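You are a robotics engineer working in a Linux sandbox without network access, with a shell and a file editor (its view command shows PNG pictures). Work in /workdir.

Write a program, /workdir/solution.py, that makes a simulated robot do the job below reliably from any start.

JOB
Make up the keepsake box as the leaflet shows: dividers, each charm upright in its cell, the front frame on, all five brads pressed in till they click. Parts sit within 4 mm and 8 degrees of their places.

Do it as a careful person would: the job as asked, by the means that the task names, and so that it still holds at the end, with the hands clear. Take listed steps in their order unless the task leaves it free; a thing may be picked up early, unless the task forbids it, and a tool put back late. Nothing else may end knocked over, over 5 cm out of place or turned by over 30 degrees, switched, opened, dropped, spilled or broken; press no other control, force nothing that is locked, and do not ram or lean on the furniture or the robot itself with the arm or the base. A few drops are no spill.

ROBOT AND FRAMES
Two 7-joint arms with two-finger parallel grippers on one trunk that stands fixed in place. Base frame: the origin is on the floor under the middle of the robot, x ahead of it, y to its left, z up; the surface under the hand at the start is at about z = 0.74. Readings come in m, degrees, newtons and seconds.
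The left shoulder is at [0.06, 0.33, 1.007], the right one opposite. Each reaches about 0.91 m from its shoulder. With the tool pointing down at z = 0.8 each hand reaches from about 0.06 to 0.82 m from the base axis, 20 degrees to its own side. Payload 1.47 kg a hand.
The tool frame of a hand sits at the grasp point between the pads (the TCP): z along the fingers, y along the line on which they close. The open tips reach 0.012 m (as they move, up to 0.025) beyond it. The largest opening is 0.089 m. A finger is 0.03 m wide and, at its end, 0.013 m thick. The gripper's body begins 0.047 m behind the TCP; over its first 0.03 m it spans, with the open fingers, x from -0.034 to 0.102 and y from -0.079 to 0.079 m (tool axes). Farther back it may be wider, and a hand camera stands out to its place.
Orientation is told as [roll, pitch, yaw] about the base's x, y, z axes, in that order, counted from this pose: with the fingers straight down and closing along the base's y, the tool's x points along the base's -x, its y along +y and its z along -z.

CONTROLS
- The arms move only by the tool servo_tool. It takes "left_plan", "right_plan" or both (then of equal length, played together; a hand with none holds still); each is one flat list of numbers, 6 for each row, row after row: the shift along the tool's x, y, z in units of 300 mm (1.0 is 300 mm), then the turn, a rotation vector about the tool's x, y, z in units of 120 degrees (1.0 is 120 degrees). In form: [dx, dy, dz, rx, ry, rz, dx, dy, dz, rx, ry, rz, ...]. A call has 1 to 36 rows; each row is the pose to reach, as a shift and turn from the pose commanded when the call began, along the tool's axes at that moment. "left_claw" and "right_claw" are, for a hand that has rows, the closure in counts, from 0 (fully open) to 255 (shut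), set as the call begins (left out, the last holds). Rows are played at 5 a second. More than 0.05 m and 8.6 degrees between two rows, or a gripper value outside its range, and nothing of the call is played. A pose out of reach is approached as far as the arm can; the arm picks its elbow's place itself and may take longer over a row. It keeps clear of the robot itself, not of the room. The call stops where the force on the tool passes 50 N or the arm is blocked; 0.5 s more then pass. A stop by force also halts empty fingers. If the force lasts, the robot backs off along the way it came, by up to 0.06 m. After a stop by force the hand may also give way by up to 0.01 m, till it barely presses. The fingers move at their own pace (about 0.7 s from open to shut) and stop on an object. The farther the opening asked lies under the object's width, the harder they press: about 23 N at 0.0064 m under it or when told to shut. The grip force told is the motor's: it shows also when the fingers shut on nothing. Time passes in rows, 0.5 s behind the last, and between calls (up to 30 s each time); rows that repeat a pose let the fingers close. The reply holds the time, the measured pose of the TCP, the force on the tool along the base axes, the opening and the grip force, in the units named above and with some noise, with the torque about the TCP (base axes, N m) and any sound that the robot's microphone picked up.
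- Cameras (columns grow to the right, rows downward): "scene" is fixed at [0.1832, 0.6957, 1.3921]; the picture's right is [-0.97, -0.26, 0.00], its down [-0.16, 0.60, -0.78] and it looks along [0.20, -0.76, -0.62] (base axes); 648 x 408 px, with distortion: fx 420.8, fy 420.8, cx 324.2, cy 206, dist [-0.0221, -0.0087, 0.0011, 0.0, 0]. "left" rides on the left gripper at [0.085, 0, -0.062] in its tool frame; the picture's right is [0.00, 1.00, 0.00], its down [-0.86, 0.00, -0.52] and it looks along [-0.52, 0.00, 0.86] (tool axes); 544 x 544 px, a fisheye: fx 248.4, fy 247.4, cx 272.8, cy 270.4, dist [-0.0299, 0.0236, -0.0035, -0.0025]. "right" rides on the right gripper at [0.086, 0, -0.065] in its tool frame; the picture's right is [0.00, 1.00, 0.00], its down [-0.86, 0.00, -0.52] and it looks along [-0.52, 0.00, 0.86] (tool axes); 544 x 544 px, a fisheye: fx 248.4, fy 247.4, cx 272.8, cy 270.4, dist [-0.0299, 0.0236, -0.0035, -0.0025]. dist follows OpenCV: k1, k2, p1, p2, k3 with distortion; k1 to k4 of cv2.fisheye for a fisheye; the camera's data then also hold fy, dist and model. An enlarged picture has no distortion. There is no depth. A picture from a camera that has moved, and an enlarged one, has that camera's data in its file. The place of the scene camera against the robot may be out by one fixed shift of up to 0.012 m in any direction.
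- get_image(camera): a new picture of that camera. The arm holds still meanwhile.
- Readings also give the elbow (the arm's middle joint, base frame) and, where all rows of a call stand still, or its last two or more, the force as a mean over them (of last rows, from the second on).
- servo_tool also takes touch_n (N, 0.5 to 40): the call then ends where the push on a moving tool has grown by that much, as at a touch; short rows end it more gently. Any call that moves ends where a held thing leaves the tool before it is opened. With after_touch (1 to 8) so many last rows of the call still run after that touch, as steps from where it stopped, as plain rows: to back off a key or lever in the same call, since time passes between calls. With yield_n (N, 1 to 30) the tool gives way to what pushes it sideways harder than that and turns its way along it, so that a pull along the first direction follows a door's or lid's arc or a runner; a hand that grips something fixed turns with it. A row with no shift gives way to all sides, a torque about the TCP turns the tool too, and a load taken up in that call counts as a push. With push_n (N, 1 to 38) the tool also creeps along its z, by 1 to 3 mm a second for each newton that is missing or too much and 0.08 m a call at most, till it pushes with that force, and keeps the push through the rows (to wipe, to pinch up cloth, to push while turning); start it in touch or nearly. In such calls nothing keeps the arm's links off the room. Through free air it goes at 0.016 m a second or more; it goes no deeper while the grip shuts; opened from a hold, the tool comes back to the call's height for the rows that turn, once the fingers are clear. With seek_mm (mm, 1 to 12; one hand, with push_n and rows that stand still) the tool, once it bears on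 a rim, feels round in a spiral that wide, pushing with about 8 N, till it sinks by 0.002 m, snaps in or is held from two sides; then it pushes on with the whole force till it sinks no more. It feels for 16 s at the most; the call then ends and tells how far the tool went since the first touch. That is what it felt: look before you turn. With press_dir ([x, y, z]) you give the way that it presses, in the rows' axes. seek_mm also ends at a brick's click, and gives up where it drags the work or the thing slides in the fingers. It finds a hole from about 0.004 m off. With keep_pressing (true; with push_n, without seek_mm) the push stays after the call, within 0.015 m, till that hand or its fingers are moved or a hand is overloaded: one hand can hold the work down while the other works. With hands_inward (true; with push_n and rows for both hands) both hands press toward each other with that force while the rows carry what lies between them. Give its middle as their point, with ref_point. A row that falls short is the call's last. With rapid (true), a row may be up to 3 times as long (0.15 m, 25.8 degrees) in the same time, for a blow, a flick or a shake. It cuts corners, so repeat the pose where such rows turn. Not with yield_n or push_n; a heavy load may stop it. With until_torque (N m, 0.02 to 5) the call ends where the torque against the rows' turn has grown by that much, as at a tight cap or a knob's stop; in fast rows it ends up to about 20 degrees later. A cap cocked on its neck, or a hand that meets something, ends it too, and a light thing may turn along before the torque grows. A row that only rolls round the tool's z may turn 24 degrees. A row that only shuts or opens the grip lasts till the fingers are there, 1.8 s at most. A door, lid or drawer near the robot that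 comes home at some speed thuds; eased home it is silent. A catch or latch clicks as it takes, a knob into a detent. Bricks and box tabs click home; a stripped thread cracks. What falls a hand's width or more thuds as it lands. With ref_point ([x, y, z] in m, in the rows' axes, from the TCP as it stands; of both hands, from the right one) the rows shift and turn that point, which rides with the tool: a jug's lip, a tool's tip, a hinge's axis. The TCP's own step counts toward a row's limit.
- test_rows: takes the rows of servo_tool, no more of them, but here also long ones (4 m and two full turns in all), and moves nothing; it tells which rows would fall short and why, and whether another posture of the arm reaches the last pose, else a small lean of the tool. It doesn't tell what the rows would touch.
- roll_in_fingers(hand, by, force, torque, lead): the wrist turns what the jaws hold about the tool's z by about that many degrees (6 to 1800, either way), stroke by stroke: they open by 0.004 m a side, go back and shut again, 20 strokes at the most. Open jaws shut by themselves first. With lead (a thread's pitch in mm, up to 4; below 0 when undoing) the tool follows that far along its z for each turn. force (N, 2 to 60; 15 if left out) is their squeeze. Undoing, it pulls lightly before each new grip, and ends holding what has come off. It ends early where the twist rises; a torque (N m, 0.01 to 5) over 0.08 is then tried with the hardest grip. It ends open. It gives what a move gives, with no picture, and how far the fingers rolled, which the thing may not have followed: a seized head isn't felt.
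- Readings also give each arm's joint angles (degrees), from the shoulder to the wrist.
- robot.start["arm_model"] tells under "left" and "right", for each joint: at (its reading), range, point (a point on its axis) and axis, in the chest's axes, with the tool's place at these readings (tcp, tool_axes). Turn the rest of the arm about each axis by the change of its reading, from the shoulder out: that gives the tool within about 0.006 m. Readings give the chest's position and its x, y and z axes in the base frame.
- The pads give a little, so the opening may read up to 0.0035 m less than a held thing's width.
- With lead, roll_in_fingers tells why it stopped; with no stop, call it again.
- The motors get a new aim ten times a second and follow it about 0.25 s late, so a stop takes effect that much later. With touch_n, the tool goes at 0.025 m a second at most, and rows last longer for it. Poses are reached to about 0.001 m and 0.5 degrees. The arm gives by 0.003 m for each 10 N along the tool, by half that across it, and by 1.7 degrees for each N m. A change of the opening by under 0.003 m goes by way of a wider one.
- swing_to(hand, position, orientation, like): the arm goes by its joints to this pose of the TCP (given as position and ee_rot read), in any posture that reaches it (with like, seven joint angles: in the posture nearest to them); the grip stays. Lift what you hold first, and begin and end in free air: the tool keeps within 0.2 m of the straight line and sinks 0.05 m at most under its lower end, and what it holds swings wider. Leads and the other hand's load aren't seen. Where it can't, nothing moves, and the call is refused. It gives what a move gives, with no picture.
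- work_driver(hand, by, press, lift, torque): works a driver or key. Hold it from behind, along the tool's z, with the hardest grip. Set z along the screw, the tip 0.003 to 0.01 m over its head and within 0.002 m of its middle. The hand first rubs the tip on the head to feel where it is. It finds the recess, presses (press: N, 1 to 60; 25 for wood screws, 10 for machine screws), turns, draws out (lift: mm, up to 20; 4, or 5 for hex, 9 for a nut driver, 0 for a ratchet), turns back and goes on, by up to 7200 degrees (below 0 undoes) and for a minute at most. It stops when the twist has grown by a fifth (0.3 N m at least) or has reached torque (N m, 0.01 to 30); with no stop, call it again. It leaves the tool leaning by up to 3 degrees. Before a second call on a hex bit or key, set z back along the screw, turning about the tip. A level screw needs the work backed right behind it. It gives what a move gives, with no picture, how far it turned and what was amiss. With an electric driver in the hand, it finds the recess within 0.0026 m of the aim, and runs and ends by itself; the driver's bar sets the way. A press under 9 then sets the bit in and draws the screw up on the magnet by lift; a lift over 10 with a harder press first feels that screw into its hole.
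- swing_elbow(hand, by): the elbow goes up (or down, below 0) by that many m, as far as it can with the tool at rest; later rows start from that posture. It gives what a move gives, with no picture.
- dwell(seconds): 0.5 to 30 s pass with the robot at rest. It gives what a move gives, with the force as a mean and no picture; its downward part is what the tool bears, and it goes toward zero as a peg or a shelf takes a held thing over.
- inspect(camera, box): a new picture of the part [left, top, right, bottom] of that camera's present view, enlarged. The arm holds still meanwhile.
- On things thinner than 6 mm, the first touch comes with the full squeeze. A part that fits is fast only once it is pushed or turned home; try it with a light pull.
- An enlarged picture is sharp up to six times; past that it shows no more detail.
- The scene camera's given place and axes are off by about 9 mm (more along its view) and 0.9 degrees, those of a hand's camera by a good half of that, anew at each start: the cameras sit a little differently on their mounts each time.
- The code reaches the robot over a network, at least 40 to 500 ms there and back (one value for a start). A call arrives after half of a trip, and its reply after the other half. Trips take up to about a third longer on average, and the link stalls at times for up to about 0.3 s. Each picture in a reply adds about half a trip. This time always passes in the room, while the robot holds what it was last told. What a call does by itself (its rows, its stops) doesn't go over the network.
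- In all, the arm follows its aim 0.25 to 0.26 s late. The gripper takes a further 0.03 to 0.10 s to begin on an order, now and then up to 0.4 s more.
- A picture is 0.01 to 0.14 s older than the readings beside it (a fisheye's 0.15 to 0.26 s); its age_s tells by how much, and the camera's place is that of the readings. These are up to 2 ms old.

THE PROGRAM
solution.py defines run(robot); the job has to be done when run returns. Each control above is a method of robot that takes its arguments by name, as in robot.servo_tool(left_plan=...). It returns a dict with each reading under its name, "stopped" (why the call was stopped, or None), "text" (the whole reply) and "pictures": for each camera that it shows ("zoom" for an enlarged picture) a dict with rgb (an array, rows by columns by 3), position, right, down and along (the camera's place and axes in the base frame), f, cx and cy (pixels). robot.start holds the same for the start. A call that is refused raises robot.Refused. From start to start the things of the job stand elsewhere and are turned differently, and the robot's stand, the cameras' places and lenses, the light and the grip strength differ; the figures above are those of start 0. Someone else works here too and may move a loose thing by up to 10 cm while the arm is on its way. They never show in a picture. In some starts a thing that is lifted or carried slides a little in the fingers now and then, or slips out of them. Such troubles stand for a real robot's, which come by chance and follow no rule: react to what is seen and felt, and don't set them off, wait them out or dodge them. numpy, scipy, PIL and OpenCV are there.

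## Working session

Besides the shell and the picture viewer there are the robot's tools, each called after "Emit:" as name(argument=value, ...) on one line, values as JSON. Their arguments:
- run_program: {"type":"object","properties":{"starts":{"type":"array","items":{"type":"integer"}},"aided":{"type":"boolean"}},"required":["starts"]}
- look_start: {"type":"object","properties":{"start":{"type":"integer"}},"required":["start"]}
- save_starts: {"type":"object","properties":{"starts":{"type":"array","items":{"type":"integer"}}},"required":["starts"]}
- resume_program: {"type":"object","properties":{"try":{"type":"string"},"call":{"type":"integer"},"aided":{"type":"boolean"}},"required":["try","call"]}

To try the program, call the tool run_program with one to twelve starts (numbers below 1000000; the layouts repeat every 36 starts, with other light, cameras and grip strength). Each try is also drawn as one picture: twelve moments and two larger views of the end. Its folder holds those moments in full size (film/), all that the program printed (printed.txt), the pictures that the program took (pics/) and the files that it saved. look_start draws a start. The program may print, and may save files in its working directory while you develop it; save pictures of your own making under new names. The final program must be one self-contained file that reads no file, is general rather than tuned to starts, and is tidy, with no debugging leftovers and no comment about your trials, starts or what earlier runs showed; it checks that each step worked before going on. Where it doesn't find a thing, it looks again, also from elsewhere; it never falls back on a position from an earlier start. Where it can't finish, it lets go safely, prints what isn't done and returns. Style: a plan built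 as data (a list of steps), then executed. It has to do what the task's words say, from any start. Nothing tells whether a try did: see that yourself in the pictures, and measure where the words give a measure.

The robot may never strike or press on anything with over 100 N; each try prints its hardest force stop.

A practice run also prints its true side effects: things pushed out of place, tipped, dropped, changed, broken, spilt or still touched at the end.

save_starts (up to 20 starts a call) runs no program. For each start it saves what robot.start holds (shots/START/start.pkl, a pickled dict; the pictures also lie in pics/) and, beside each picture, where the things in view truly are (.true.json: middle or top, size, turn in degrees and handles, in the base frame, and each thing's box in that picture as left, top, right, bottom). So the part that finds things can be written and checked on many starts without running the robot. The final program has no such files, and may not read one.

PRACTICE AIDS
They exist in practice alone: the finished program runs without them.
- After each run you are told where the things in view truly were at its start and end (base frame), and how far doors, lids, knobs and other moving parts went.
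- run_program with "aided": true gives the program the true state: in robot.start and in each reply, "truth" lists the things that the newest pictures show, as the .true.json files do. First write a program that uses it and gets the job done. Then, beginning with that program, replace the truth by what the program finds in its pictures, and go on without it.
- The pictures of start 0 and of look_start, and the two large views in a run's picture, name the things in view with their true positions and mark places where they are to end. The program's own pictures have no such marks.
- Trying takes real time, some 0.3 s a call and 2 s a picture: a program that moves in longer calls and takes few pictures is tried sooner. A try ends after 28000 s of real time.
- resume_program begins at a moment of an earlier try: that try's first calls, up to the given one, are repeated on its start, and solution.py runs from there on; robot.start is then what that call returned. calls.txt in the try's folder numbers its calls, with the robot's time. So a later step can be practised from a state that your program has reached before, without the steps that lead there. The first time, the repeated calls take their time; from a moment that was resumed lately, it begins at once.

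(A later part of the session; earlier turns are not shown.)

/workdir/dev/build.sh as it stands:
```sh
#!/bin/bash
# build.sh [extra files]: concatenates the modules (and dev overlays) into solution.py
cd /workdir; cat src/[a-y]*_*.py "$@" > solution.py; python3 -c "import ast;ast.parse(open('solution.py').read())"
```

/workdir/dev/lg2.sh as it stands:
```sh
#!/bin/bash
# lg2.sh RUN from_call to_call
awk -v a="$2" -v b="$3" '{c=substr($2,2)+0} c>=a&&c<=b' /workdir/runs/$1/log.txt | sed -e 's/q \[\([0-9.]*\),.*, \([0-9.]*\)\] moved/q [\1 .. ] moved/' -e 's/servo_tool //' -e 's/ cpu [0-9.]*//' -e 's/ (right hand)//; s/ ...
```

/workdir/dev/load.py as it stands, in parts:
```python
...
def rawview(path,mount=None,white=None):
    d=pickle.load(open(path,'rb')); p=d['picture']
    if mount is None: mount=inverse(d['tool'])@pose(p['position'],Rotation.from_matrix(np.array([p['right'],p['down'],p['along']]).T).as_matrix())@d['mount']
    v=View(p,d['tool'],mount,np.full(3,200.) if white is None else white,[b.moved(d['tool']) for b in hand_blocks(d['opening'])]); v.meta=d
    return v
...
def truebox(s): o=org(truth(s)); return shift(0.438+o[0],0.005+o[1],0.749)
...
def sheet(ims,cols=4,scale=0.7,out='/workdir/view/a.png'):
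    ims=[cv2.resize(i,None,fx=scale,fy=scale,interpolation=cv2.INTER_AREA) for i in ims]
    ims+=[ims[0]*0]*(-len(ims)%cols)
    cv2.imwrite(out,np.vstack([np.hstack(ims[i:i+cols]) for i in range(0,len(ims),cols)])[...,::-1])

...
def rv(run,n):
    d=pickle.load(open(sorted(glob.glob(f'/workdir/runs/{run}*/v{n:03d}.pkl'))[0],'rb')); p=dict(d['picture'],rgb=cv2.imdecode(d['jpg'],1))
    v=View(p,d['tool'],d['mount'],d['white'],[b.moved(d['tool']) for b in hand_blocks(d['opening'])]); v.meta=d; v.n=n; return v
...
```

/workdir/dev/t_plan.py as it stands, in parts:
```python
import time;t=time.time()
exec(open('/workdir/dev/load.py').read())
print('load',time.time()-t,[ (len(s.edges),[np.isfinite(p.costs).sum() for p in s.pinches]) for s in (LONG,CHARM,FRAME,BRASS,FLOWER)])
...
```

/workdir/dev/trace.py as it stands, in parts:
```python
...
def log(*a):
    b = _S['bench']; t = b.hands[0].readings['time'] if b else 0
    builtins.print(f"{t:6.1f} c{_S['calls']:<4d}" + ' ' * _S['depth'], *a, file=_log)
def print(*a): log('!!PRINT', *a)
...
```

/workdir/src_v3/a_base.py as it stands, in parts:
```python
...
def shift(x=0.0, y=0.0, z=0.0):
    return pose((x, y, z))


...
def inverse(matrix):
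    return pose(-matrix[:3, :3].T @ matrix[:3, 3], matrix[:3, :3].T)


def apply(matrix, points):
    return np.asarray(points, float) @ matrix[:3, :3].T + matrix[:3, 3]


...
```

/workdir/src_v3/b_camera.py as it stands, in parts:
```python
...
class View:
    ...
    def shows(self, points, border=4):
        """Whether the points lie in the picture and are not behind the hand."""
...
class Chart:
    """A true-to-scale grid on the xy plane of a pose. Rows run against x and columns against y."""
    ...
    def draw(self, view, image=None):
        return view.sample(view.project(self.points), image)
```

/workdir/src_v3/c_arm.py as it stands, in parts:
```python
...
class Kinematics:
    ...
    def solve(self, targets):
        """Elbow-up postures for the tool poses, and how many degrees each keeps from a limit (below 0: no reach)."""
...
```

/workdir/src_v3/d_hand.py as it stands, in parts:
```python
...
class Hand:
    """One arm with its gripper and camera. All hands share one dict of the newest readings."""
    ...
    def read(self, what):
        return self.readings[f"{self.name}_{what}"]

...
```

View /workdir/view/a.png

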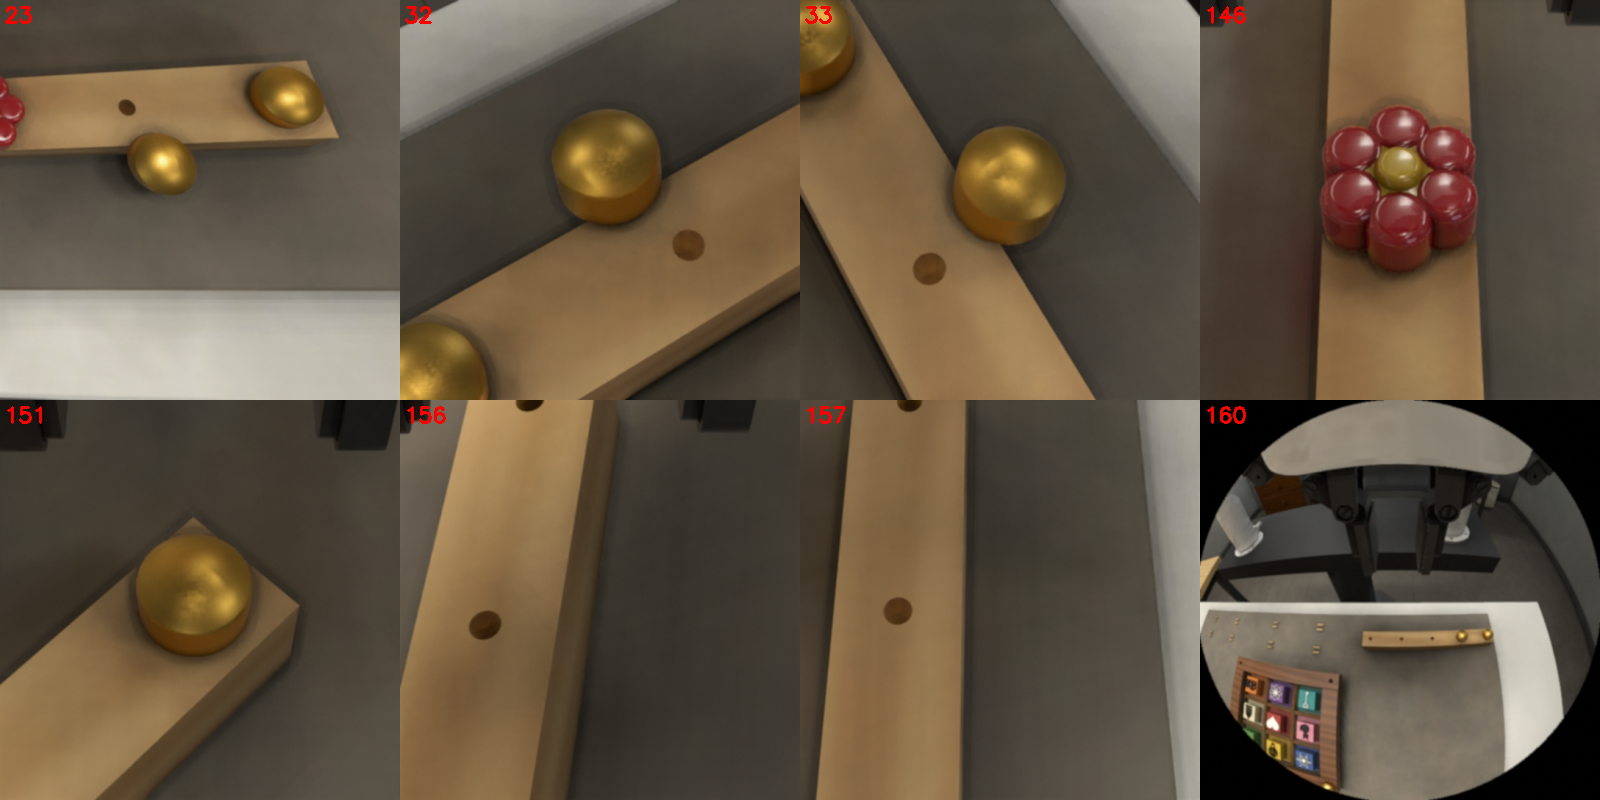

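```bash
cd /workdir; cat > /tmp/a.py <<'E'
exec(open('/workdir/dev/load.py').read())
ims=[]
for n in (135,136,137,138,139,140,141,142,143,147,149,152,154,160):
    try: v=rv('022_start117',n)
    except Exception as e: continue
    if not v.fisheye: continue
    ch=Chart(v.meta['home']@shift(-0.18,0.2,0.02),(0.08,0.1),0.0005)
    im=(ch.draw(v)*v.shows(ch.points)[...,None]).astype(np.uint8).copy(); cv2.putText(im,str(n),(4,26),0,0.9,(255,0,0),2); ims.append(im)
sheet(ims,4,0.9)
E
python3 /tmp/a.py; dev/lg2.sh 022_start117 411 433
```

```text
c411 move_box (-0.7 -0.1 0.0 h0.1 l0.0)
c411 homefit long divider v140 q 0.64 (-25.0 0.1 7.0 h-0.1 l0.0)
c411 homefit long divider v140 q 0.68 (24.2 0.3 7.3 h-0.1 l0.0)
c411 homefit short divider v140 q 0.72 (0.7 28.3 5.9 h-0.1 l0.0)
c411 homefit short divider v140 q 0.69 (-0.2 -28.0 7.4 h-0.1 l0.0)
c411 homefit snowflake charm v140 q 0.64 (49.5 55.8 6.0 h-179.6 l2.2)
c411 homefit balloon charm v140 q 0.56 (48.5 -0.2 5.0 h-0.6 l0.0)
c411 homefit bird charm v140 q 0.56 (48.6 -57.3 5.0 h0.7 l0.0)
c411 homefit cat charm v140 q 0.66 (0.2 56.6 7.5 h-0.0 l0.0)
c411 homefit heart charm v140 q 0.55 (0.5 -0.7 5.1 h0.1 l0.0)
c411 homefit birdcage charm v140 q 0.63 (-0.6 -56.6 5.0 h-0.1 l0.0)
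c411 homefit key charm v140 q 0.59 (-49.7 57.1 7.1 h0.2 l0.0)
c411 homefit flower charm v140 q 0.49 (-50.0 -0.4 5.0 h179.9 l0.0)
c411 homefit camera charm v140 q 0.50 (-49.4 -57.8 5.0 h0.0 l0.0)
c411 install #### front frame
c411 =next_move right cost 2.8 w 24 slant 15->15 final True goal (0.0 0.0 17.0 h0.0 l0.0) tip [-81.9    -27.7235   7.1022]
c411 pick front frame (6.5 243.0 0.0 h0.3 l0.0)
c415 hoverfit v141 q 1.00 (6.3 243.0 -0.3 h0.4 l0.7)
c416 > r {t4.0} tool (-73.8 209.3 31.9 h90.3 l14.9) w 32.0 F [0.6, 1.0, 0.7]  []
c418 =pick True w 23.4
c422 hold v143 q [0.82] moved [-0.6 -0.1 -0.1] [ 0.  -0.4 -0.2]
c422 move_box (0.9 0.8 0.0 h-0.2 l0.0)
c423 > r {t4.0} tool (-81.7 -33.3 75.7 h90.0 l15.0) w 23.4 F [0.3, 0.7, -0.3]  []
c424 > r {t4.0} tool (-82.7 -32.9 50.7 h89.9 l15.0) w 23.4 F [0.0, 0.1, -0.7] row 15: TOUCH []
c425 > r {t4.0} tool (-82.8 -32.9 50.7 h90.0 l15.0) w 23.4 F [0.8, 0.0, -0.2]  []
c433 =fit front frame v[144, 145] q 0.83 (-1.2 0.3 16.9 h-0.0 l0.0)
c433 move_box (-1.2 0.3 -0.1 h-0.0 l0.0)
c433 install #### flower brad
c433 =next_move right cost 1.9 w 24 slant 0->0 final True goal (82.0 0.0 34.0 h-30.0 l0.0) tip [0.  0.  1.5]
c433 pick flower brad (-156.5 238.4 23.0 h30.6 l0.0)
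```

View /workdir/view/a.png

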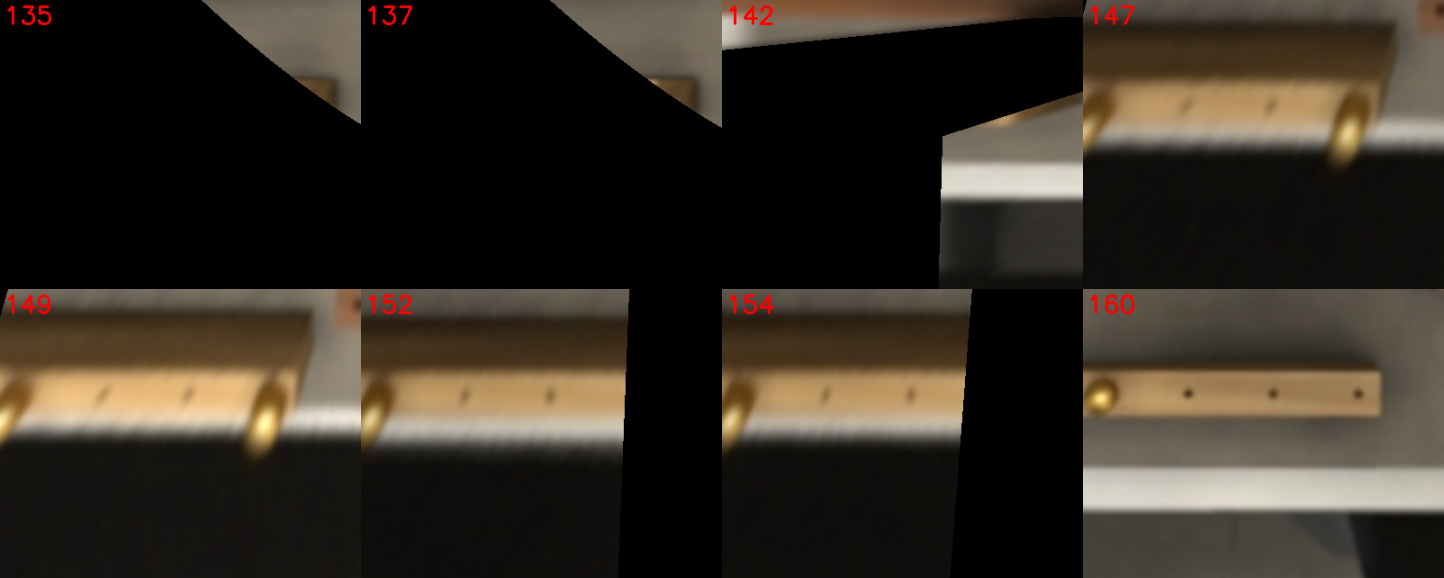

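```bash
cd /workdir; grep -c thud runs/022_start117/log.txt; grep -l thud runs/02*/log.txt; cat dev/trace.py | cut -c1-220; sed -n 430,446p runs/022_start117/calls.txt; python3 -c "
import cv2
im=cv2.imread('runs/022_start117/film/06_909s.png'); print(im.shape)"; ls shots | head -50; ls shots/9 2>/dev/null
```

```text
1
runs/021_start31/log.txt
runs/022_start117/log.txt


# ---- dev overlay: logging
import pickle, time, builtins, functools, traceback
np.set_printoptions(precision=4, suppress=True, linewidth=200)
_log = open('log.txt', 'w', buffering=1); _S = dict(depth=0, n=0, calls=0, bench=None)
def log(*a):
    b = _S['bench']; t = b.hands[0].readings['time'] if b else 0
    builtins.print(f"{t:6.1f} c{_S['calls']:<4d}" + ' ' * _S['depth'], *a, file=_log)
def print(*a): log('!!PRINT', *a)
def rel(p):
    b = _S['bench']
    if p is None: return 'None'
    e = inverse(b.box) @ p if b.box is not None else p
    return '(%.1f %.1f %.1f h%.1f l%.1f)' % (*(e[:3, 3] * 1000), heading(e), lean(e))
def wrap(f, before=None, after=None):
    @functools.wraps(f)
    def g(*a, **k):
        if before: log(f.__name__, before(*a, **k))
        _S['depth'] += 1; t0 = time.process_time()
        try: r = f(*a, **k)
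        finally: _S['depth'] -= 1
        if after: log('=' + f.__name__, after(r, *a, **k), 'cpu %.1f' % (time.process_time() - t0))
        return r
    return g
_call = Hand.call
def call(self, control, **k):
    r = _call(self, control, **k); _S['calls'] += 1
    extra = [l for l in r['text'].split('\n') if l.startswith(('heard', 'the '))]
    if r['stopped'] or extra or 'touch_n' in k or 'push_n' in k:
        log('  >', self.name[0], control, {x: k[x] for x in k if x in ('touch_n', 'push_n', 'seek_mm')}, 'tool', rel(self.tool @ TOOL_DOWN), 'w %.1f' % (self.opening * 1000), 'F', self.read('ft_force'), (r['stopped'] or 
    return r
Hand.call = call
_view_of = Hand.view_of
def view_of(self, picture):
    v = _view_of(self, picture)
    if picture is not self.lens:
        _S['n'] += 1; v.n = _S['n']; b = _S['bench']
        p = {k: x for k, x in picture.items() if k != 'rgb'}
        pickle.dump(dict(picture=p, jpg=cv2.imencode('.png', v.rgb)[1], tool=v.tool, mount=v.mount, white=v.white, opening=self.opening, hand=self.name, box=b.box, home=b.home, leaflet=b.leaflet.pose @ inverse(LEAFLET.po
                         load=self.load and (b.parts.index(self.load.part), self.load.held, self.load.width), parts=[q.place for q in b.parts], seated=[q.seated for q in b.parts]), open('v%03d.pkl' % v.n, 'wb'))
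    return v
Hand.view_of = view_of
_init = Bench.__init__
def init(self, robot):
    st = _S.get('resume')
    if st:
        class R: pass
        r = R(); r.start = st['start']; _init(self, r); self.hands[0].readings.update({k: v for k, v in robot.start.items() if k != 'pictures'})
        self.box, self.home, self.done = st['box'], st['home'], {PLAN[i] for i in st['done']}
        self.leaflet = Block(*st['leaflet'])
        self.active = None if st['active'] is None else self.hands[st['active']]
        for h, d in zip(self.hands, st['hands']): h.__dict__.update(d); h.robot = robot
        for p, d in zip(self.parts, st['parts']): p.__dict__.update(d); p.step = d['step'] and PLAN[d['step']]
        _S['calls'], _S['n'], _S['start'] = st['calls'], st['n'], st['start']
    else:
        _init(self, robot)
        _S['start'] = dict(robot.start, pictures={k: dict(p, rgb=np.zeros((p['rgb'].shape[0], p['rgb'].shape[1], 3), np.uint8)) for k, p in robot.start['pictures'].items() if k != 'scene'})
        for p in _S['start']['pictures'].values(): p['rgb'] = np.broadcast_to(np.zeros((1, 1, 1), np.uint8), p['rgb'].shape)[:, :, :1].copy()
    _S['bench'] = self
Bench.__init__ = init
Bench.calibrate = wrap(Bench.calibrate, None, lambda r, s, h: f'{h.name} box {s.box[:3,3]} {heading(s.box):.2f} mount {h.mount[:3,3]*1000} white {h.white}')
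Bench.fit = wrap(Bench.fit, None, lambda r, s, p, vs, *a: f'{p.kind.name} v{[v.n for v in vs]} q {r.agreement:.2f} {rel(r.place)}')
Bench.sweep = wrap(Bench.sweep, lambda s, h, p, m, keen: f'{h.name} {rel(pose(p))} keen {keen} v{_S["n"]+1}', lambda r, *a: [p.kind.name for p in r])
Bench.move_box = wrap(Bench.move_box, lambda s, b: rel(b))
Bench.find_box = wrap(Bench.find_box, lambda *a: '')
Bench.box_in_place = wrap(Bench.box_in_place, None, lambda r, s, v, b: f'v{v.n} {r}')
_cand = candidate
def candidate(kind, *a):
    r = _cand(kind, *a)
    if r[0] > 0.17: log('cand', kind.name, '%.2f' % r[0], rel(pose(r[1])))
    return r
spot_box = wrap(spot_box, None, lambda r, *a: '%.2f' % r[1])
spot_leaflet = wrap(spot_leaflet, None, lambda r, *a: rel(r))
fit_holes = wrap(fit_holes, None, lambda r, v, f, *a, **k: f'{len(f)} {rel(r[0])} mis {r[1]*1000:.2f}')
fit_mount = wrap(fit_mount, None, lambda r, s, *a, **k: f'{[len(f) for _, f in s]} mis {r[2]*1000:.2f}')
next_move = wrap(next_move, None, lambda m, *a: m and f'{m.hand.name} cost {m.cost:.1f}{" PASS" * m.passes} w {m.width*1000:.0f} slant {slant(m.pick):.0f}->{slant(m.goal@inverse(m.held)):.0f} final {m.final} goal {rel(m.
pick = wrap(pick, lambda b, p, m: f'{p.kind.name} {rel(p.place)}', lambda r, b, p, m: f'{r} w {m.hand.opening*1000:.1f}')
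_fe = fit_edges
def fit_edges(*a, **k):
    r = _fe(*a, **k); _S['last'] = r
    import sys
    if sys._getframe(1).f_code.co_name in ('pick', 'hand_over'): log('hoverfit v%d q %.2f' % (_S['n'], r.agreement), rel(r.place))
    if sys._getframe(1).f_code.co_name == 'fit' and 'axes' in k: _S.setdefault('qs', []).append(float(round(r.agreement, 2)))
    return r
_mh = measure_hold
def measure_hold(hand, *a):
    h0 = hand.load.held; _S['qs'] = []; _mh(hand, *a); m = hand.load.part.shape.middle
    log('hold v%s' % _S['n'], 'q', _S['qs'], 'moved', ((apply(hand.load.held, m) - apply(h0, m)) * 1000).round(1), Rotation.from_matrix(hand.load.held[:3, :3] @ h0[:3, :3].T).as_rotvec(degrees=True).round(1))
release_pose = wrap(release_pose, None, lambda r, l, g, o: 'tool ' + rel(r @ TOOL_DOWN) + ' lift %.0f' % (((r @ l.held)[2, 3] - g[2, 3]) * 1000))
_rf = refine
def refine(*a):
    import sys
    r = _rf(*a)
    if sys._getframe(1).f_code.co_name == 'is_home': log('homefit', a[0].name, 'v%d q %.2f' % (_S['n'], r.agreement), rel(r.place))
    return r
for _n in ('set_down', 'press_home', 'free_hands', 'put_aside', 'let_go', 'hand_over', 'drag'): globals()[_n] = wrap(globals()[_n], lambda *a: '')
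def _dump(b, s):
    st = dict(start=_S['start'], leaflet=(b.leaflet.pose, b.leaflet.half), box=b.box, home=b.home, active=b.active and b.hands.index(b.active), done=[PLAN.index(x) for x in b.done],
              hands=[dict(mount=h.mount, white=h.white, aim=h.aim, claw=h.claw) for h in b.hands], calls=_S['calls'], n=_S['n'],
              parts=[dict(place=p.place, last_seen=p.last_seen, step=p.step and PLAN.index(p.step), seated=p.seated, stuck=p.stuck, sounds=p.sounds) for p in b.parts])
    pickle.dump(st, open('s%04d.pkl' % _S['calls'], 'wb'))
    return '#### ' + s.name
for _s in PLAN: _s.action = wrap(_s.action, _dump)
_run = run
def run(robot):
    try: _run(robot)
    except BaseException: log('!!CRASH', traceback.format_exc()); raise
    log('!!END cpu %.0f pictures %d done %d/%d' % (time.process_time(), _S['n'], len(_S['bench'].done), len(PLAN)))
430 912.3 s inspect
431 915.1 s swing_to
432 916.5 s servo_tool
433 916.7 s inspect
434 920.3 s swing_to
435 921.7 s servo_tool
436 923.1 s servo_tool
437 923.4 s inspect
438 927.2 s servo_tool
439 928.9 s servo_tool
440 931.3 s servo_tool
441 934.0 s servo_tool
442 935.5 s servo_tool
443 935.7 s get_image
444 936.1 s inspect
445 939.7 s servo_tool
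446 943.0 s servo_tool
(400, 640, 3)
0
1
10
11
12
13
14
15
16
17
18
19
2
20
21
22
23
24
25
26
27
28
29
3
30
31
32
33
34
35
4
5
6
7
8
9
pics
start.pkl
```

```bash
cd /workdir; grep -B8 -A3 thud runs/022_start117/log.txt | cut -c1-260; echo;  grep -B5 -A3 thud runs/021_start31/log.txt | cut -c1-220
```

```text
 734.7 c351    move_box (-0.5 0.1 0.0 h0.1 l0.0)
 734.7 c351   =box_in_place v122 True cpu 1.5
 734.7 c352   homefit birdcage charm v123 q 0.89 (-0.3 -57.1 5.0 h0.2 l0.0)
 734.7 c352  install #### key charm
 734.7 c352   =next_move right cost 2.7 w 28 slant 0->0 final True goal (-49.0 57.0 5.0 h0.0 l0.0) tip [ 0.  0. 18.] cpu 0.3
 734.7 c352   pick key charm (63.5 -333.8 2.3 h49.7 l0.0)
 745.1 c356    hoverfit v124 q 0.81 (63.6 -334.1 2.2 h49.7 l0.0)
 749.1 c357      > r servo_tool {'touch_n': 4.0} tool (62.3 -332.7 44.0 h49.6 l0.1) w 36.0 F [0.6, 0.9, 0.0]  []
 753.1 c359      > r servo_tool {} tool (63.8 -332.9 97.8 h50.1 l0.1) w 27.7 F [0.3, -0.1, -0.1]  ['heard: thud, thud, thud']
 753.1 c359   =pick True w 27.7 cpu 0.2
 764.0 c364   hold v126 q [0.84] moved [-0.6  0.   1.1] [-0.   0.2  0.2]
 764.0 c364    =fit_holes 2 (0.4 -0.4 0.0 h0.0 l0.0) mis 0.02 cpu 0.0

 857.2 c452   =box_in_place v149 False cpu 1.5
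 857.2 c452   find_box 
 869.7 c457    =spot_box 3.41 cpu 0.5
 869.7 c458    =fit_holes 5 (4.7 -0.5 0.1 h1.0 l0.0) mis 0.13 cpu 0.0
 869.7 c458    move_box (4.7 -0.5 0.1 h1.0 l0.0)
 878.8 c461     > r servo_tool {} tool (54.3 -217.8 166.6 h89.6 l10.0) w 0.1 F [-0.8, 2.8, -1.1] row 14 (right hand): the held thing left the tool ['heard: thud']
 878.8 c461  !!PRINT front frame: the front frame slipped out of the fingers
 878.8 c461  free_hands 
 879.9 c462  install #### front frame
```

```bash
cd /workdir; python3 - <<'E'
import cv2,numpy as np,glob
ims=[]
for f in sorted(glob.glob('runs/022_start117/film/*.png'))[:8]:
    im=cv2.imread(f)[270:390,210:370]; im=cv2.resize(im,None,fx=2.5,fy=2.5,interpolation=cv2.INTER_CUBIC); cv2.putText(im,f.split('/')[-1],(4,22),0,0.7,(0,0,255),2); ims.append(im)
cv2.imwrite('view/a.png',np.vstack([np.hstack(ims[:4]),np.hstack(ims[4:])]))
E
cat > /tmp/b.py <<'E'
import json,glob
for s in range(36):
    t=json.load(open(glob.glob(f'/workdir/shots/{s}/pics/*scene*.true.json')[0]))
    t=t if isinstance(t,list) else t.get('things',t)
    if s==9: print(t[-1])
E
python3 /tmp/b.py; ls runs | grep -E 'start(9|45|81)$'
```

```text
{'name': 'brass brad', 'centre': [0.381, 0.293, 0.766], 'size': [0.018, 0.018, 0.03], 'yaw': -90.0, 'tilt': 0, 'foot_top_z': [0.751, 0.781], 'box': [293, 330, 306, 344]}
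012_start9
017_start9
```

View /workdir/view/a.png

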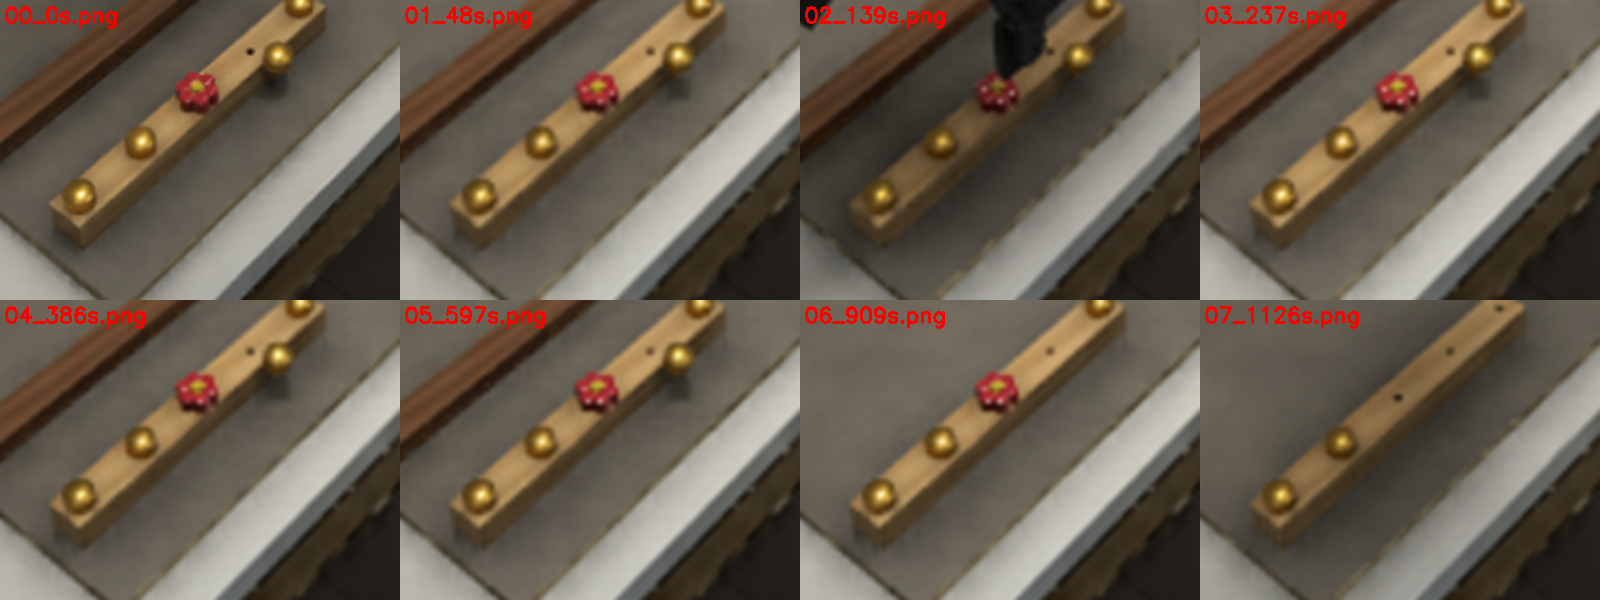

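```bash
cd /workdir; cat > /tmp/b.py <<'E'
exec(open('/workdir/dev/load.py').read())
ims=[]
for s in range(36):
    st=pickle.load(open(f'/workdir/shots/{s}/start.pkl','rb')); p=st['pictures']['scene']
    R=np.array([p['right'],p['down'],p['along']]).T; c=apply(truebox(s),(-0.157,0.25,0.02)); l=(c-p['position'])@R
    u,v=int(p['cx']+p['f']*l[0]/l[2]),int(p['cy']+p['f']*l[1]/l[2])
    im=np.pad(p['rgb'],((100,100),(100,100),(0,0)))[v+100-55:v+100+55,u+100-65:u+100+65]
    im=cv2.resize(im,None,fx=2,fy=2,interpolation=cv2.INTER_CUBIC); cv2.putText(im,str(s),(4,22),0,0.7,(255,0,0),2); ims.append(im)
sheet(ims,6,1)
E
python3 /tmp/b.py; grep -i 'brad' runs/017_start9/log.txt | grep 'pick\|!!' | cut -c1-140
```

```text
(no output)
```

View /workdir/view/a.png

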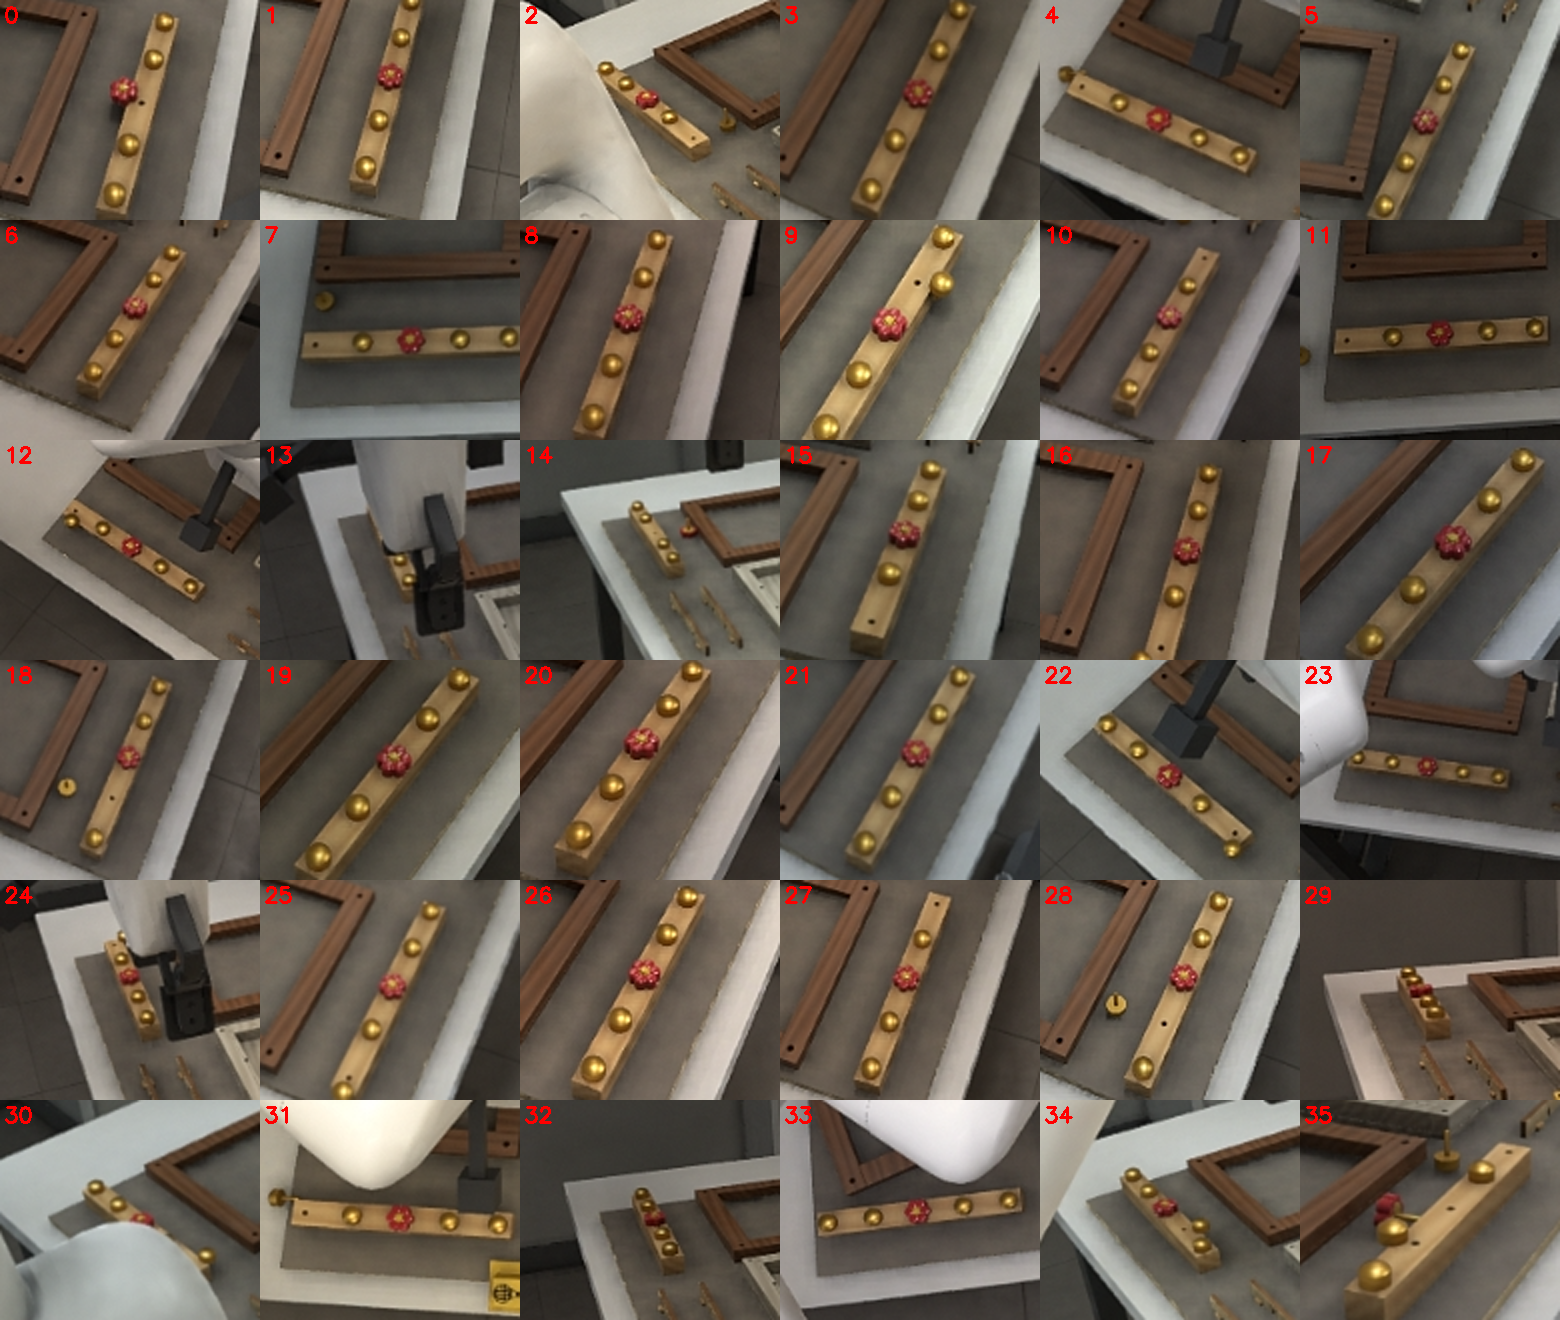

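```bash
cd /workdir; dev/lg2.sh 022_start119 39 137 | grep -i 'fit brass';  dev/lg2.sh 022_start119 303 315; dev/lg2.sh 022_start119 503 514; sed -n 500,514p runs/022_start119/calls.txt; echo; dev/lg2.sh 022_start123 225 290
```

```text
c42 =fit brass brad v[17] q 0.99 (-157.3 288.5 19.5 h0.0 l0.0)
c43 =fit brass brad v[18] q 0.89 (-157.3 192.0 18.9 h0.3 l15.0)
c44 =fit brass brad v[19] q 0.84 (-163.8 388.8 2.1 h-19.8 l162.1)
c56 =fit brass brad v[22, 23] q 0.87 (-157.2 288.2 21.9 h-2.2 l0.0)
c62 =fit brass brad v[24, 25] q 0.84 (-157.3 194.0 21.5 h1.1 l1.9)
c68 =fit brass brad v[26, 27] q 0.76 (-163.8 387.3 2.0 h-88.0 l180.0)
c77 =fit brass brad v[34] q 0.93 (-157.1 146.4 18.9 h-0.0 l0.0)
c83 =fit brass brad v[35, 36] q 0.90 (-157.2 146.8 21.0 h-1.9 l0.0)
c304 hoverfit v107 q 0.80 (138.0 -315.3 -2.8 h21.9 l12.8)
c305 > r {t4.0} tool (147.9 -315.4 38.0 h111.8 l12.7) w 35.8 F [0.3, 0.1, 0.7]  []
c307 =pick True w 27.7
c308 > r {} tool (42.2 -140.4 99.8 h98.8 l4.9) w 0.0 F [-0.1, 2.9, 0.1] row 7: the held thing left the tool []
c308 !!PRINT birdcage charm: the birdcage charm slipped out of the fingers
c309 install #### birdcage charm
c311 !!PRINT birdcage charm: the right hand did not get to where it was sent (None)
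c311 install #### birdcage charm
c313 sweep right (42.2 -140.4 0.0 h-0.1 l0.0) keen False v108
c314 cand birdcage charm 0.85 (103.7 -287.1 7.5 h-0.1 l0.0)
c315 =fit birdcage charm v[109] q 0.87 (106.5 -289.8 0.0 h21.9 l0.0)
c315 =sweep ['birdcage charm']
c505 move_box (0.1 -0.0 0.0 h-0.1 l0.0)
c506 homefit brass brad v164 q 0.86 (-81.2 93.9 33.0 h0.1 l0.0)
c506 install #### near right brad
c506 =next_move right cost 13.5 w 18 slant 60->30 final False goal (14.5 180.8 9.0 h29.7 l90.0) tip [ 6.0844  1.6303 -3.4103]
c506 pick brass brad (-160.8 386.2 2.0 h-88.3 l180.0)
c508 !!PRINT near right brad: the right hand did not get to where it was sent (None)
c508 install #### near right brad
c508 =next_move right cost 13.5 w 18 slant 60->30 final False goal (14.5 180.8 9.0 h29.7 l90.0) tip [ 6.0844  1.6303 -3.4103]
c508 pick brass brad (-160.8 386.2 2.0 h-88.3 l180.0)
c510 !!PRINT near right brad: the right hand did not get to where it was sent (None)
c510 install #### near right brad
c510 =next_move right cost 13.9 w 4 slant 30->60 final False goal (7.0 -179.2 9.0 h119.7 l90.0) tip [-5.9503 -1.5944 -2.6699]
c510 pick brass brad (-160.8 386.2 2.0 h-88.3 l180.0)
c512 !!PRINT near right brad: the right hand did not get to where it was sent (None)
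c512 install #### near right brad
c512 =next_move right cost 13.9 w 4 slant 30->60 final False goal (7.0 -179.2 9.0 h119.7 l90.0) tip [-5.9503 -1.5944 -2.6699]
c512 pick brass brad (-160.8 386.2 2.0 h-88.3 l180.0)
c514 !!PRINT near right brad: the right hand did not get to where it was sent (None)
c514 install #### near right brad
c514 =next_move right cost 14.2 w 18 slant 60->30 final False goal (14.5 180.8 9.0 h29.7 l90.0) tip [ 6.0844  1.6303 -3.4103]
c514 pick brass brad (-160.8 386.2 2.0 h-88.3 l180.0)
500 1189.4 s servo_tool
501 1193.5 s servo_tool
502 1195.9 s servo_tool
503 1198.1 s servo_tool
504 1200.5 s servo_tool
505 1201.1 s get_image
506 1203.1 s inspect
507 1220.4 s servo_tool
508 1222.0 s servo_tool
509 1243.2 s servo_tool
510 1244.8 s servo_tool
511 1261.6 s servo_tool
512 1263.2 s servo_tool
513 1285.5 s servo_tool
514 1287.1 s servo_tool

c225 > l {t4.0} tool (-181.7 1.3 28.7 h90.0 l0.1) w 13.8 F [0.5, 0.0, 0.5]  []
c227 =pick True w 4.9
c228 > l {} tool (-91.9 -23.1 85.9 h44.3 l0.3) w 0.2 F [0.7, 0.0, -0.9] row 8: the held thing left the tool []
c228 !!PRINT right short divider: the short divider slipped out of the fingers
c229 install #### right short divider
c231 sweep left (-91.9 -23.1 0.0 h-0.1 l0.0) keen False v86
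c232 cand short divider 0.76 (-163.5 -4.6 2.5 h-0.1 l0.0)
c233 =fit short divider v[87] q 0.88 (-168.9 -6.6 0.0 h75.3 l0.0)
c233 =sweep ['short divider']
c239 =fit short divider v[88, 89] q 0.84 (-157.3 -8.0 7.4 h-104.8 l90.0)
c239 =next_move left cost 8.3 PASS w 14 slant 0->45 final False goal (-104.3 4.0 71.8 h44.9 l45.0) tip [-29.8  -2.5   7. ]
c239 pick short divider (-157.3 -8.0 7.4 h-104.8 l90.0)
c243 hoverfit v90 q 0.91 (-157.4 -7.8 7.4 h-104.6 l90.0)
c244 > l {t4.0} tool (-157.8 22.5 28.5 h75.4 l0.1) w 22.2 F [0.1, 0.4, 0.2]  []
c246 =pick True w 14.1
c246 hand_over 
c250 hold v92 q [0.76 .. ] moved [-0.1  0.2  0.8] [0.1 0.1 0.6]
c255 hoverfit v94 q 0.82 (-104.3 2.5 70.5 h44.4 l45.2)
c256 > r {t4.0} tool (-84.3 -7.0 91.8 h-131.3 l46.0) w 17.6 F [0.1, -0.3, -0.4]  []
c261 !!PRINT right short divider: the left hand did not get to where it was sent (None)
c266 hold v95 q [0.89] moved [-0.2  0.2 -0. ] [ 0.  -0.1 -0.2]
c267 > r {t4.0} tool (-166.0 -112.2 29.9 h-135.1 l9.9) w 4.7 F [0.1, 0.4, -0.5]  []
c275 =fit short divider v[96, 97] q 0.92 (-171.6 -117.7 0.1 h45.0 l0.0)
c275 install #### right short divider
c275 =next_move right cost 2.0 w 5 slant 10->10 final True goal (-0.0 -28.5 5.0 h-180.0 l0.0) tip [-0.6946  0.      5.0608]
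c275 pick short divider (-171.6 -117.7 0.1 h45.0 l0.0)
c279 hoverfit v98 q 0.94 (-171.9 -117.9 0.1 h44.9 l0.0)
c280 > r {t4.0} tool (-169.4 -115.2 29.5 h-135.0 l10.0) w 14.1 F [-0.5, 0.3, 0.2]  []
c282 =pick True w 5.0
c286 hold v100 q [0.81] moved [0.3 0.1 0.1] [ 0.3 -0.6 -0.5]
c286 move_box (0.2 0.1 0.0 h0.1 l0.0)
c287 > r {t4.0} tool (-4.5 -29.3 59.9 h-0.1 l9.1) w 5.0 F [0.8, 0.7, 0.3]  []
c288 > r {t4.0} tool (-4.4 -28.8 35.8 h-0.5 l9.7) w 5.0 F [-0.4, 0.4, 0.4] row 15: TOUCH []
c289 > r {t4.0} tool (-4.0 -28.6 35.7 h-0.5 l9.7) w 5.0 F [-0.1, -0.9, 1.7]  []
```

View /workdir/runs/022_start119/film.png

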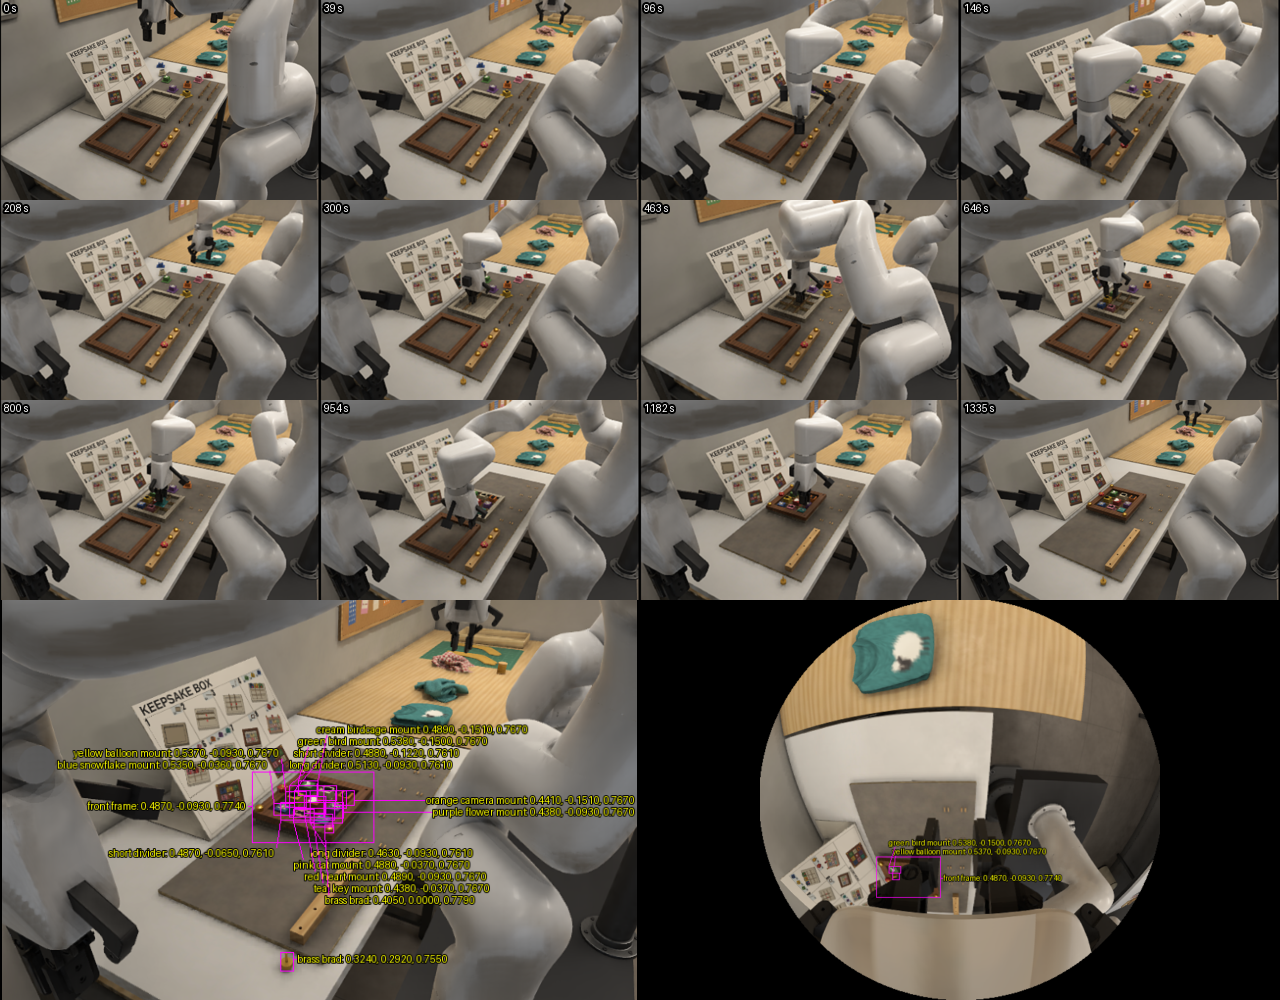

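```bash
cd /workdir; ls dev; grep -n "resume" dev/*.py dev/*.sh | cut -c1-220; ls runs/022_start119/ | grep '^s0' | tail -12
```

```text
build.sh
c0.npy
c0r.npy
c0z.npy
cal1.py
cal2.py
chain.py
chaos.py
crops.pk
data1.py
ed.py
ex1.py
ex2.py
ex3.py
ex4.py
ex5.py
ex6.py
ex7.py
exh.py
icons.pk
icons12.txt
icons13.txt
icons18.txt
k1.py
lg.sh
lg2.sh
lib0.py
load.py
mont.py
o1.py
o2.py
o3.py
o4.py
o5.py
o6.py
pk.py
pv.py
recal.py
resume.py
sheet.py
sheet2.py
show.py
stats.py
t_b0.py
t_big.py
t_box.py
t_brad.py
t_brass.py
t_cal.py
t_charm.py
t_dim.py
t_icon.py
t_icon2.py
t_icon3.py
t_icon4.py
t_plan.py
t_plan2.py
t_surv.py
t_tell.py
trace.py
dev/resume.py:1:# resume.py RUN CALL -> /tmp/resume.py overlay
dev/resume.py:4:open('/tmp/resume.py','w').write(f"\nimport base64, zlib\n_S['resume'] = pickle.loads(zlib.decompress(base64.b64decode({base64.b64encode(zlib.compress(b))!r})))\n")
dev/trace.py:46:    st = _S.get('resume')
s0402.pkl
s0435.pkl
s0453.pkl
s0471.pkl
s0488.pkl
s0506.pkl
s0508.pkl
s0510.pkl
s0512.pkl
s0514.pkl
s0516.pkl
s0518.pkl
```

```bash
cd /workdir; cat dev/resume.py; python3 dev/resume.py 022_start119 506; cat > /tmp/cfg.py <<'E'
TRIES = 1
_play = Hand.play
def play(self, poses, **o):
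    if len(poses) > 8:
        plan = []
        for target in poses[:36]:
            step = inverse(self.aim) @ target
            plan += [*(step[:3, 3] / 0.3), *(Rotation.from_matrix(step[:3, :3]).as_rotvec(degrees=True) / 120)]
        r = self.robot.test_rows(**{self.name + '_plan': [float(v) for v in plan]}); log('TEST', {k: v for k, v in r.items() if k not in ('pictures',)})
    r = _play(self, poses, **o)
    log('PLAY', len(poses), 'goal', poses[-1][:3, 3], 'ik', np.degrees(self.arm.solve([poses[-1]])[0][0]), r['text'])
    return r
Hand.play = play
E
dev/build.sh dev/trace.py /tmp/resume.py /tmp/cfg.py
```

```text
# resume.py RUN CALL -> /tmp/resume.py overlay
import sys,glob,base64,zlib
b=open(glob.glob(f'/workdir/runs/{sys.argv[1]}*/s{int(sys.argv[2]):04d}.pkl')[0],'rb').read()
open('/tmp/resume.py','w').write(f"\nimport base64, zlib\n_S['resume'] = pickle.loads(zlib.decompress(base64.b64decode({base64.b64encode(zlib.compress(b))!r})))\n")
```

Emit:
resume_program(try="022_start119", call=506)

```text
start 119: the program ran to its end; ended at 1201 s after 5 calls; force stops 0; side effects: none; picture: runs/023_start119/film.png
truly, at the start (base frame, m): long divider middle [0.349, -0.33, 0.756], turned -90.0 degrees; long divider middle [0.307, -0.33, 0.756], turned -90.0 degrees; short divider middle [0.349, -0.095, 0.756], turned -90.0 degrees; short divider middle [0.307, -0.095, 0.756], turned -90.0 degrees; blue snowflake mount middle [0.694, -0.512, 0.753], turned 22.0 degrees; yellow balloon mount middle [0.411, -0.24, 0.762], turned 60.0 degrees; green bird mount middle [0.565, -0.336, 0.762], turned -86.0 degrees; pink cat mount middle [0.415, -0.417, 0.762], turned -93.0 degrees; red heart mount middle [0.392, -0.515, 0.753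], turned 23.0 degrees; cream birdcage mount middle [0.629, -0.409, 0.758], turned -69.0 degrees; teal key mount middle [0.545, -0.523, 0.753], turned -74.0 degrees; purple flower mount middle [0.49, -0.255, 0.762], turned -93.0 degrees; orange camera mount middle [0.444, -0.333, 0.762], turned -71.0 degrees; front frame middle [0.493, 0.148, 0.757], turned -90.0 degrees; brass brad middle [0.324, 0.292, 0.755], turned -159.0 degrees; brass brad middle [0.331, 0.193, 0.766], turned -90.0 degrees
truly, at the end (base frame, m): long divider middle [0.519, -0.085, 0.761], turned -89.0 degrees; long divider middle [0.47, -0.086, 0.761], turned 91.0 degrees; short divider middle [0.494, -0.057, 0.761], turned -179.0 degrees; short divider middle [0.495, -0.114, 0.761], turned -179.0 degrees; blue snowflake mount middle [0.459, -0.114, 0.781], turned -156.0 degrees; yellow balloon mount middle [0.411, -0.24, 0.762], turned 60.0 degrees; green bird mount middle [0.539, -0.151, 0.783], turned -88.0 degrees; pink cat mount middle [0.489, -0.037, 0.781], turned -90.0 degrees; red heart mount middle [0.496, -0.086, 0.776], turned -74.0 degrees; cream birdcage mount middle [0.63, -0.409, 0.758], turned -69.0 degrees; teal key mount middle [0.439, -0.037, 0.782], turned -90.0 degrees; purple flower mount middle [0.49, -0.255, 0.762], turned -93.0 degrees; orange camera mount middle [0.444, -0.333, 0.762], turned -71.0 degrees; front frame middle [0.488, -0.093, 0.778], turned -90.0 degrees; brass brad middle [0.324, 0.292, 0.755], turned -159.0 degrees; brass brad middle [0.406, 0.002, 0.785], turned 153.0 degrees
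```

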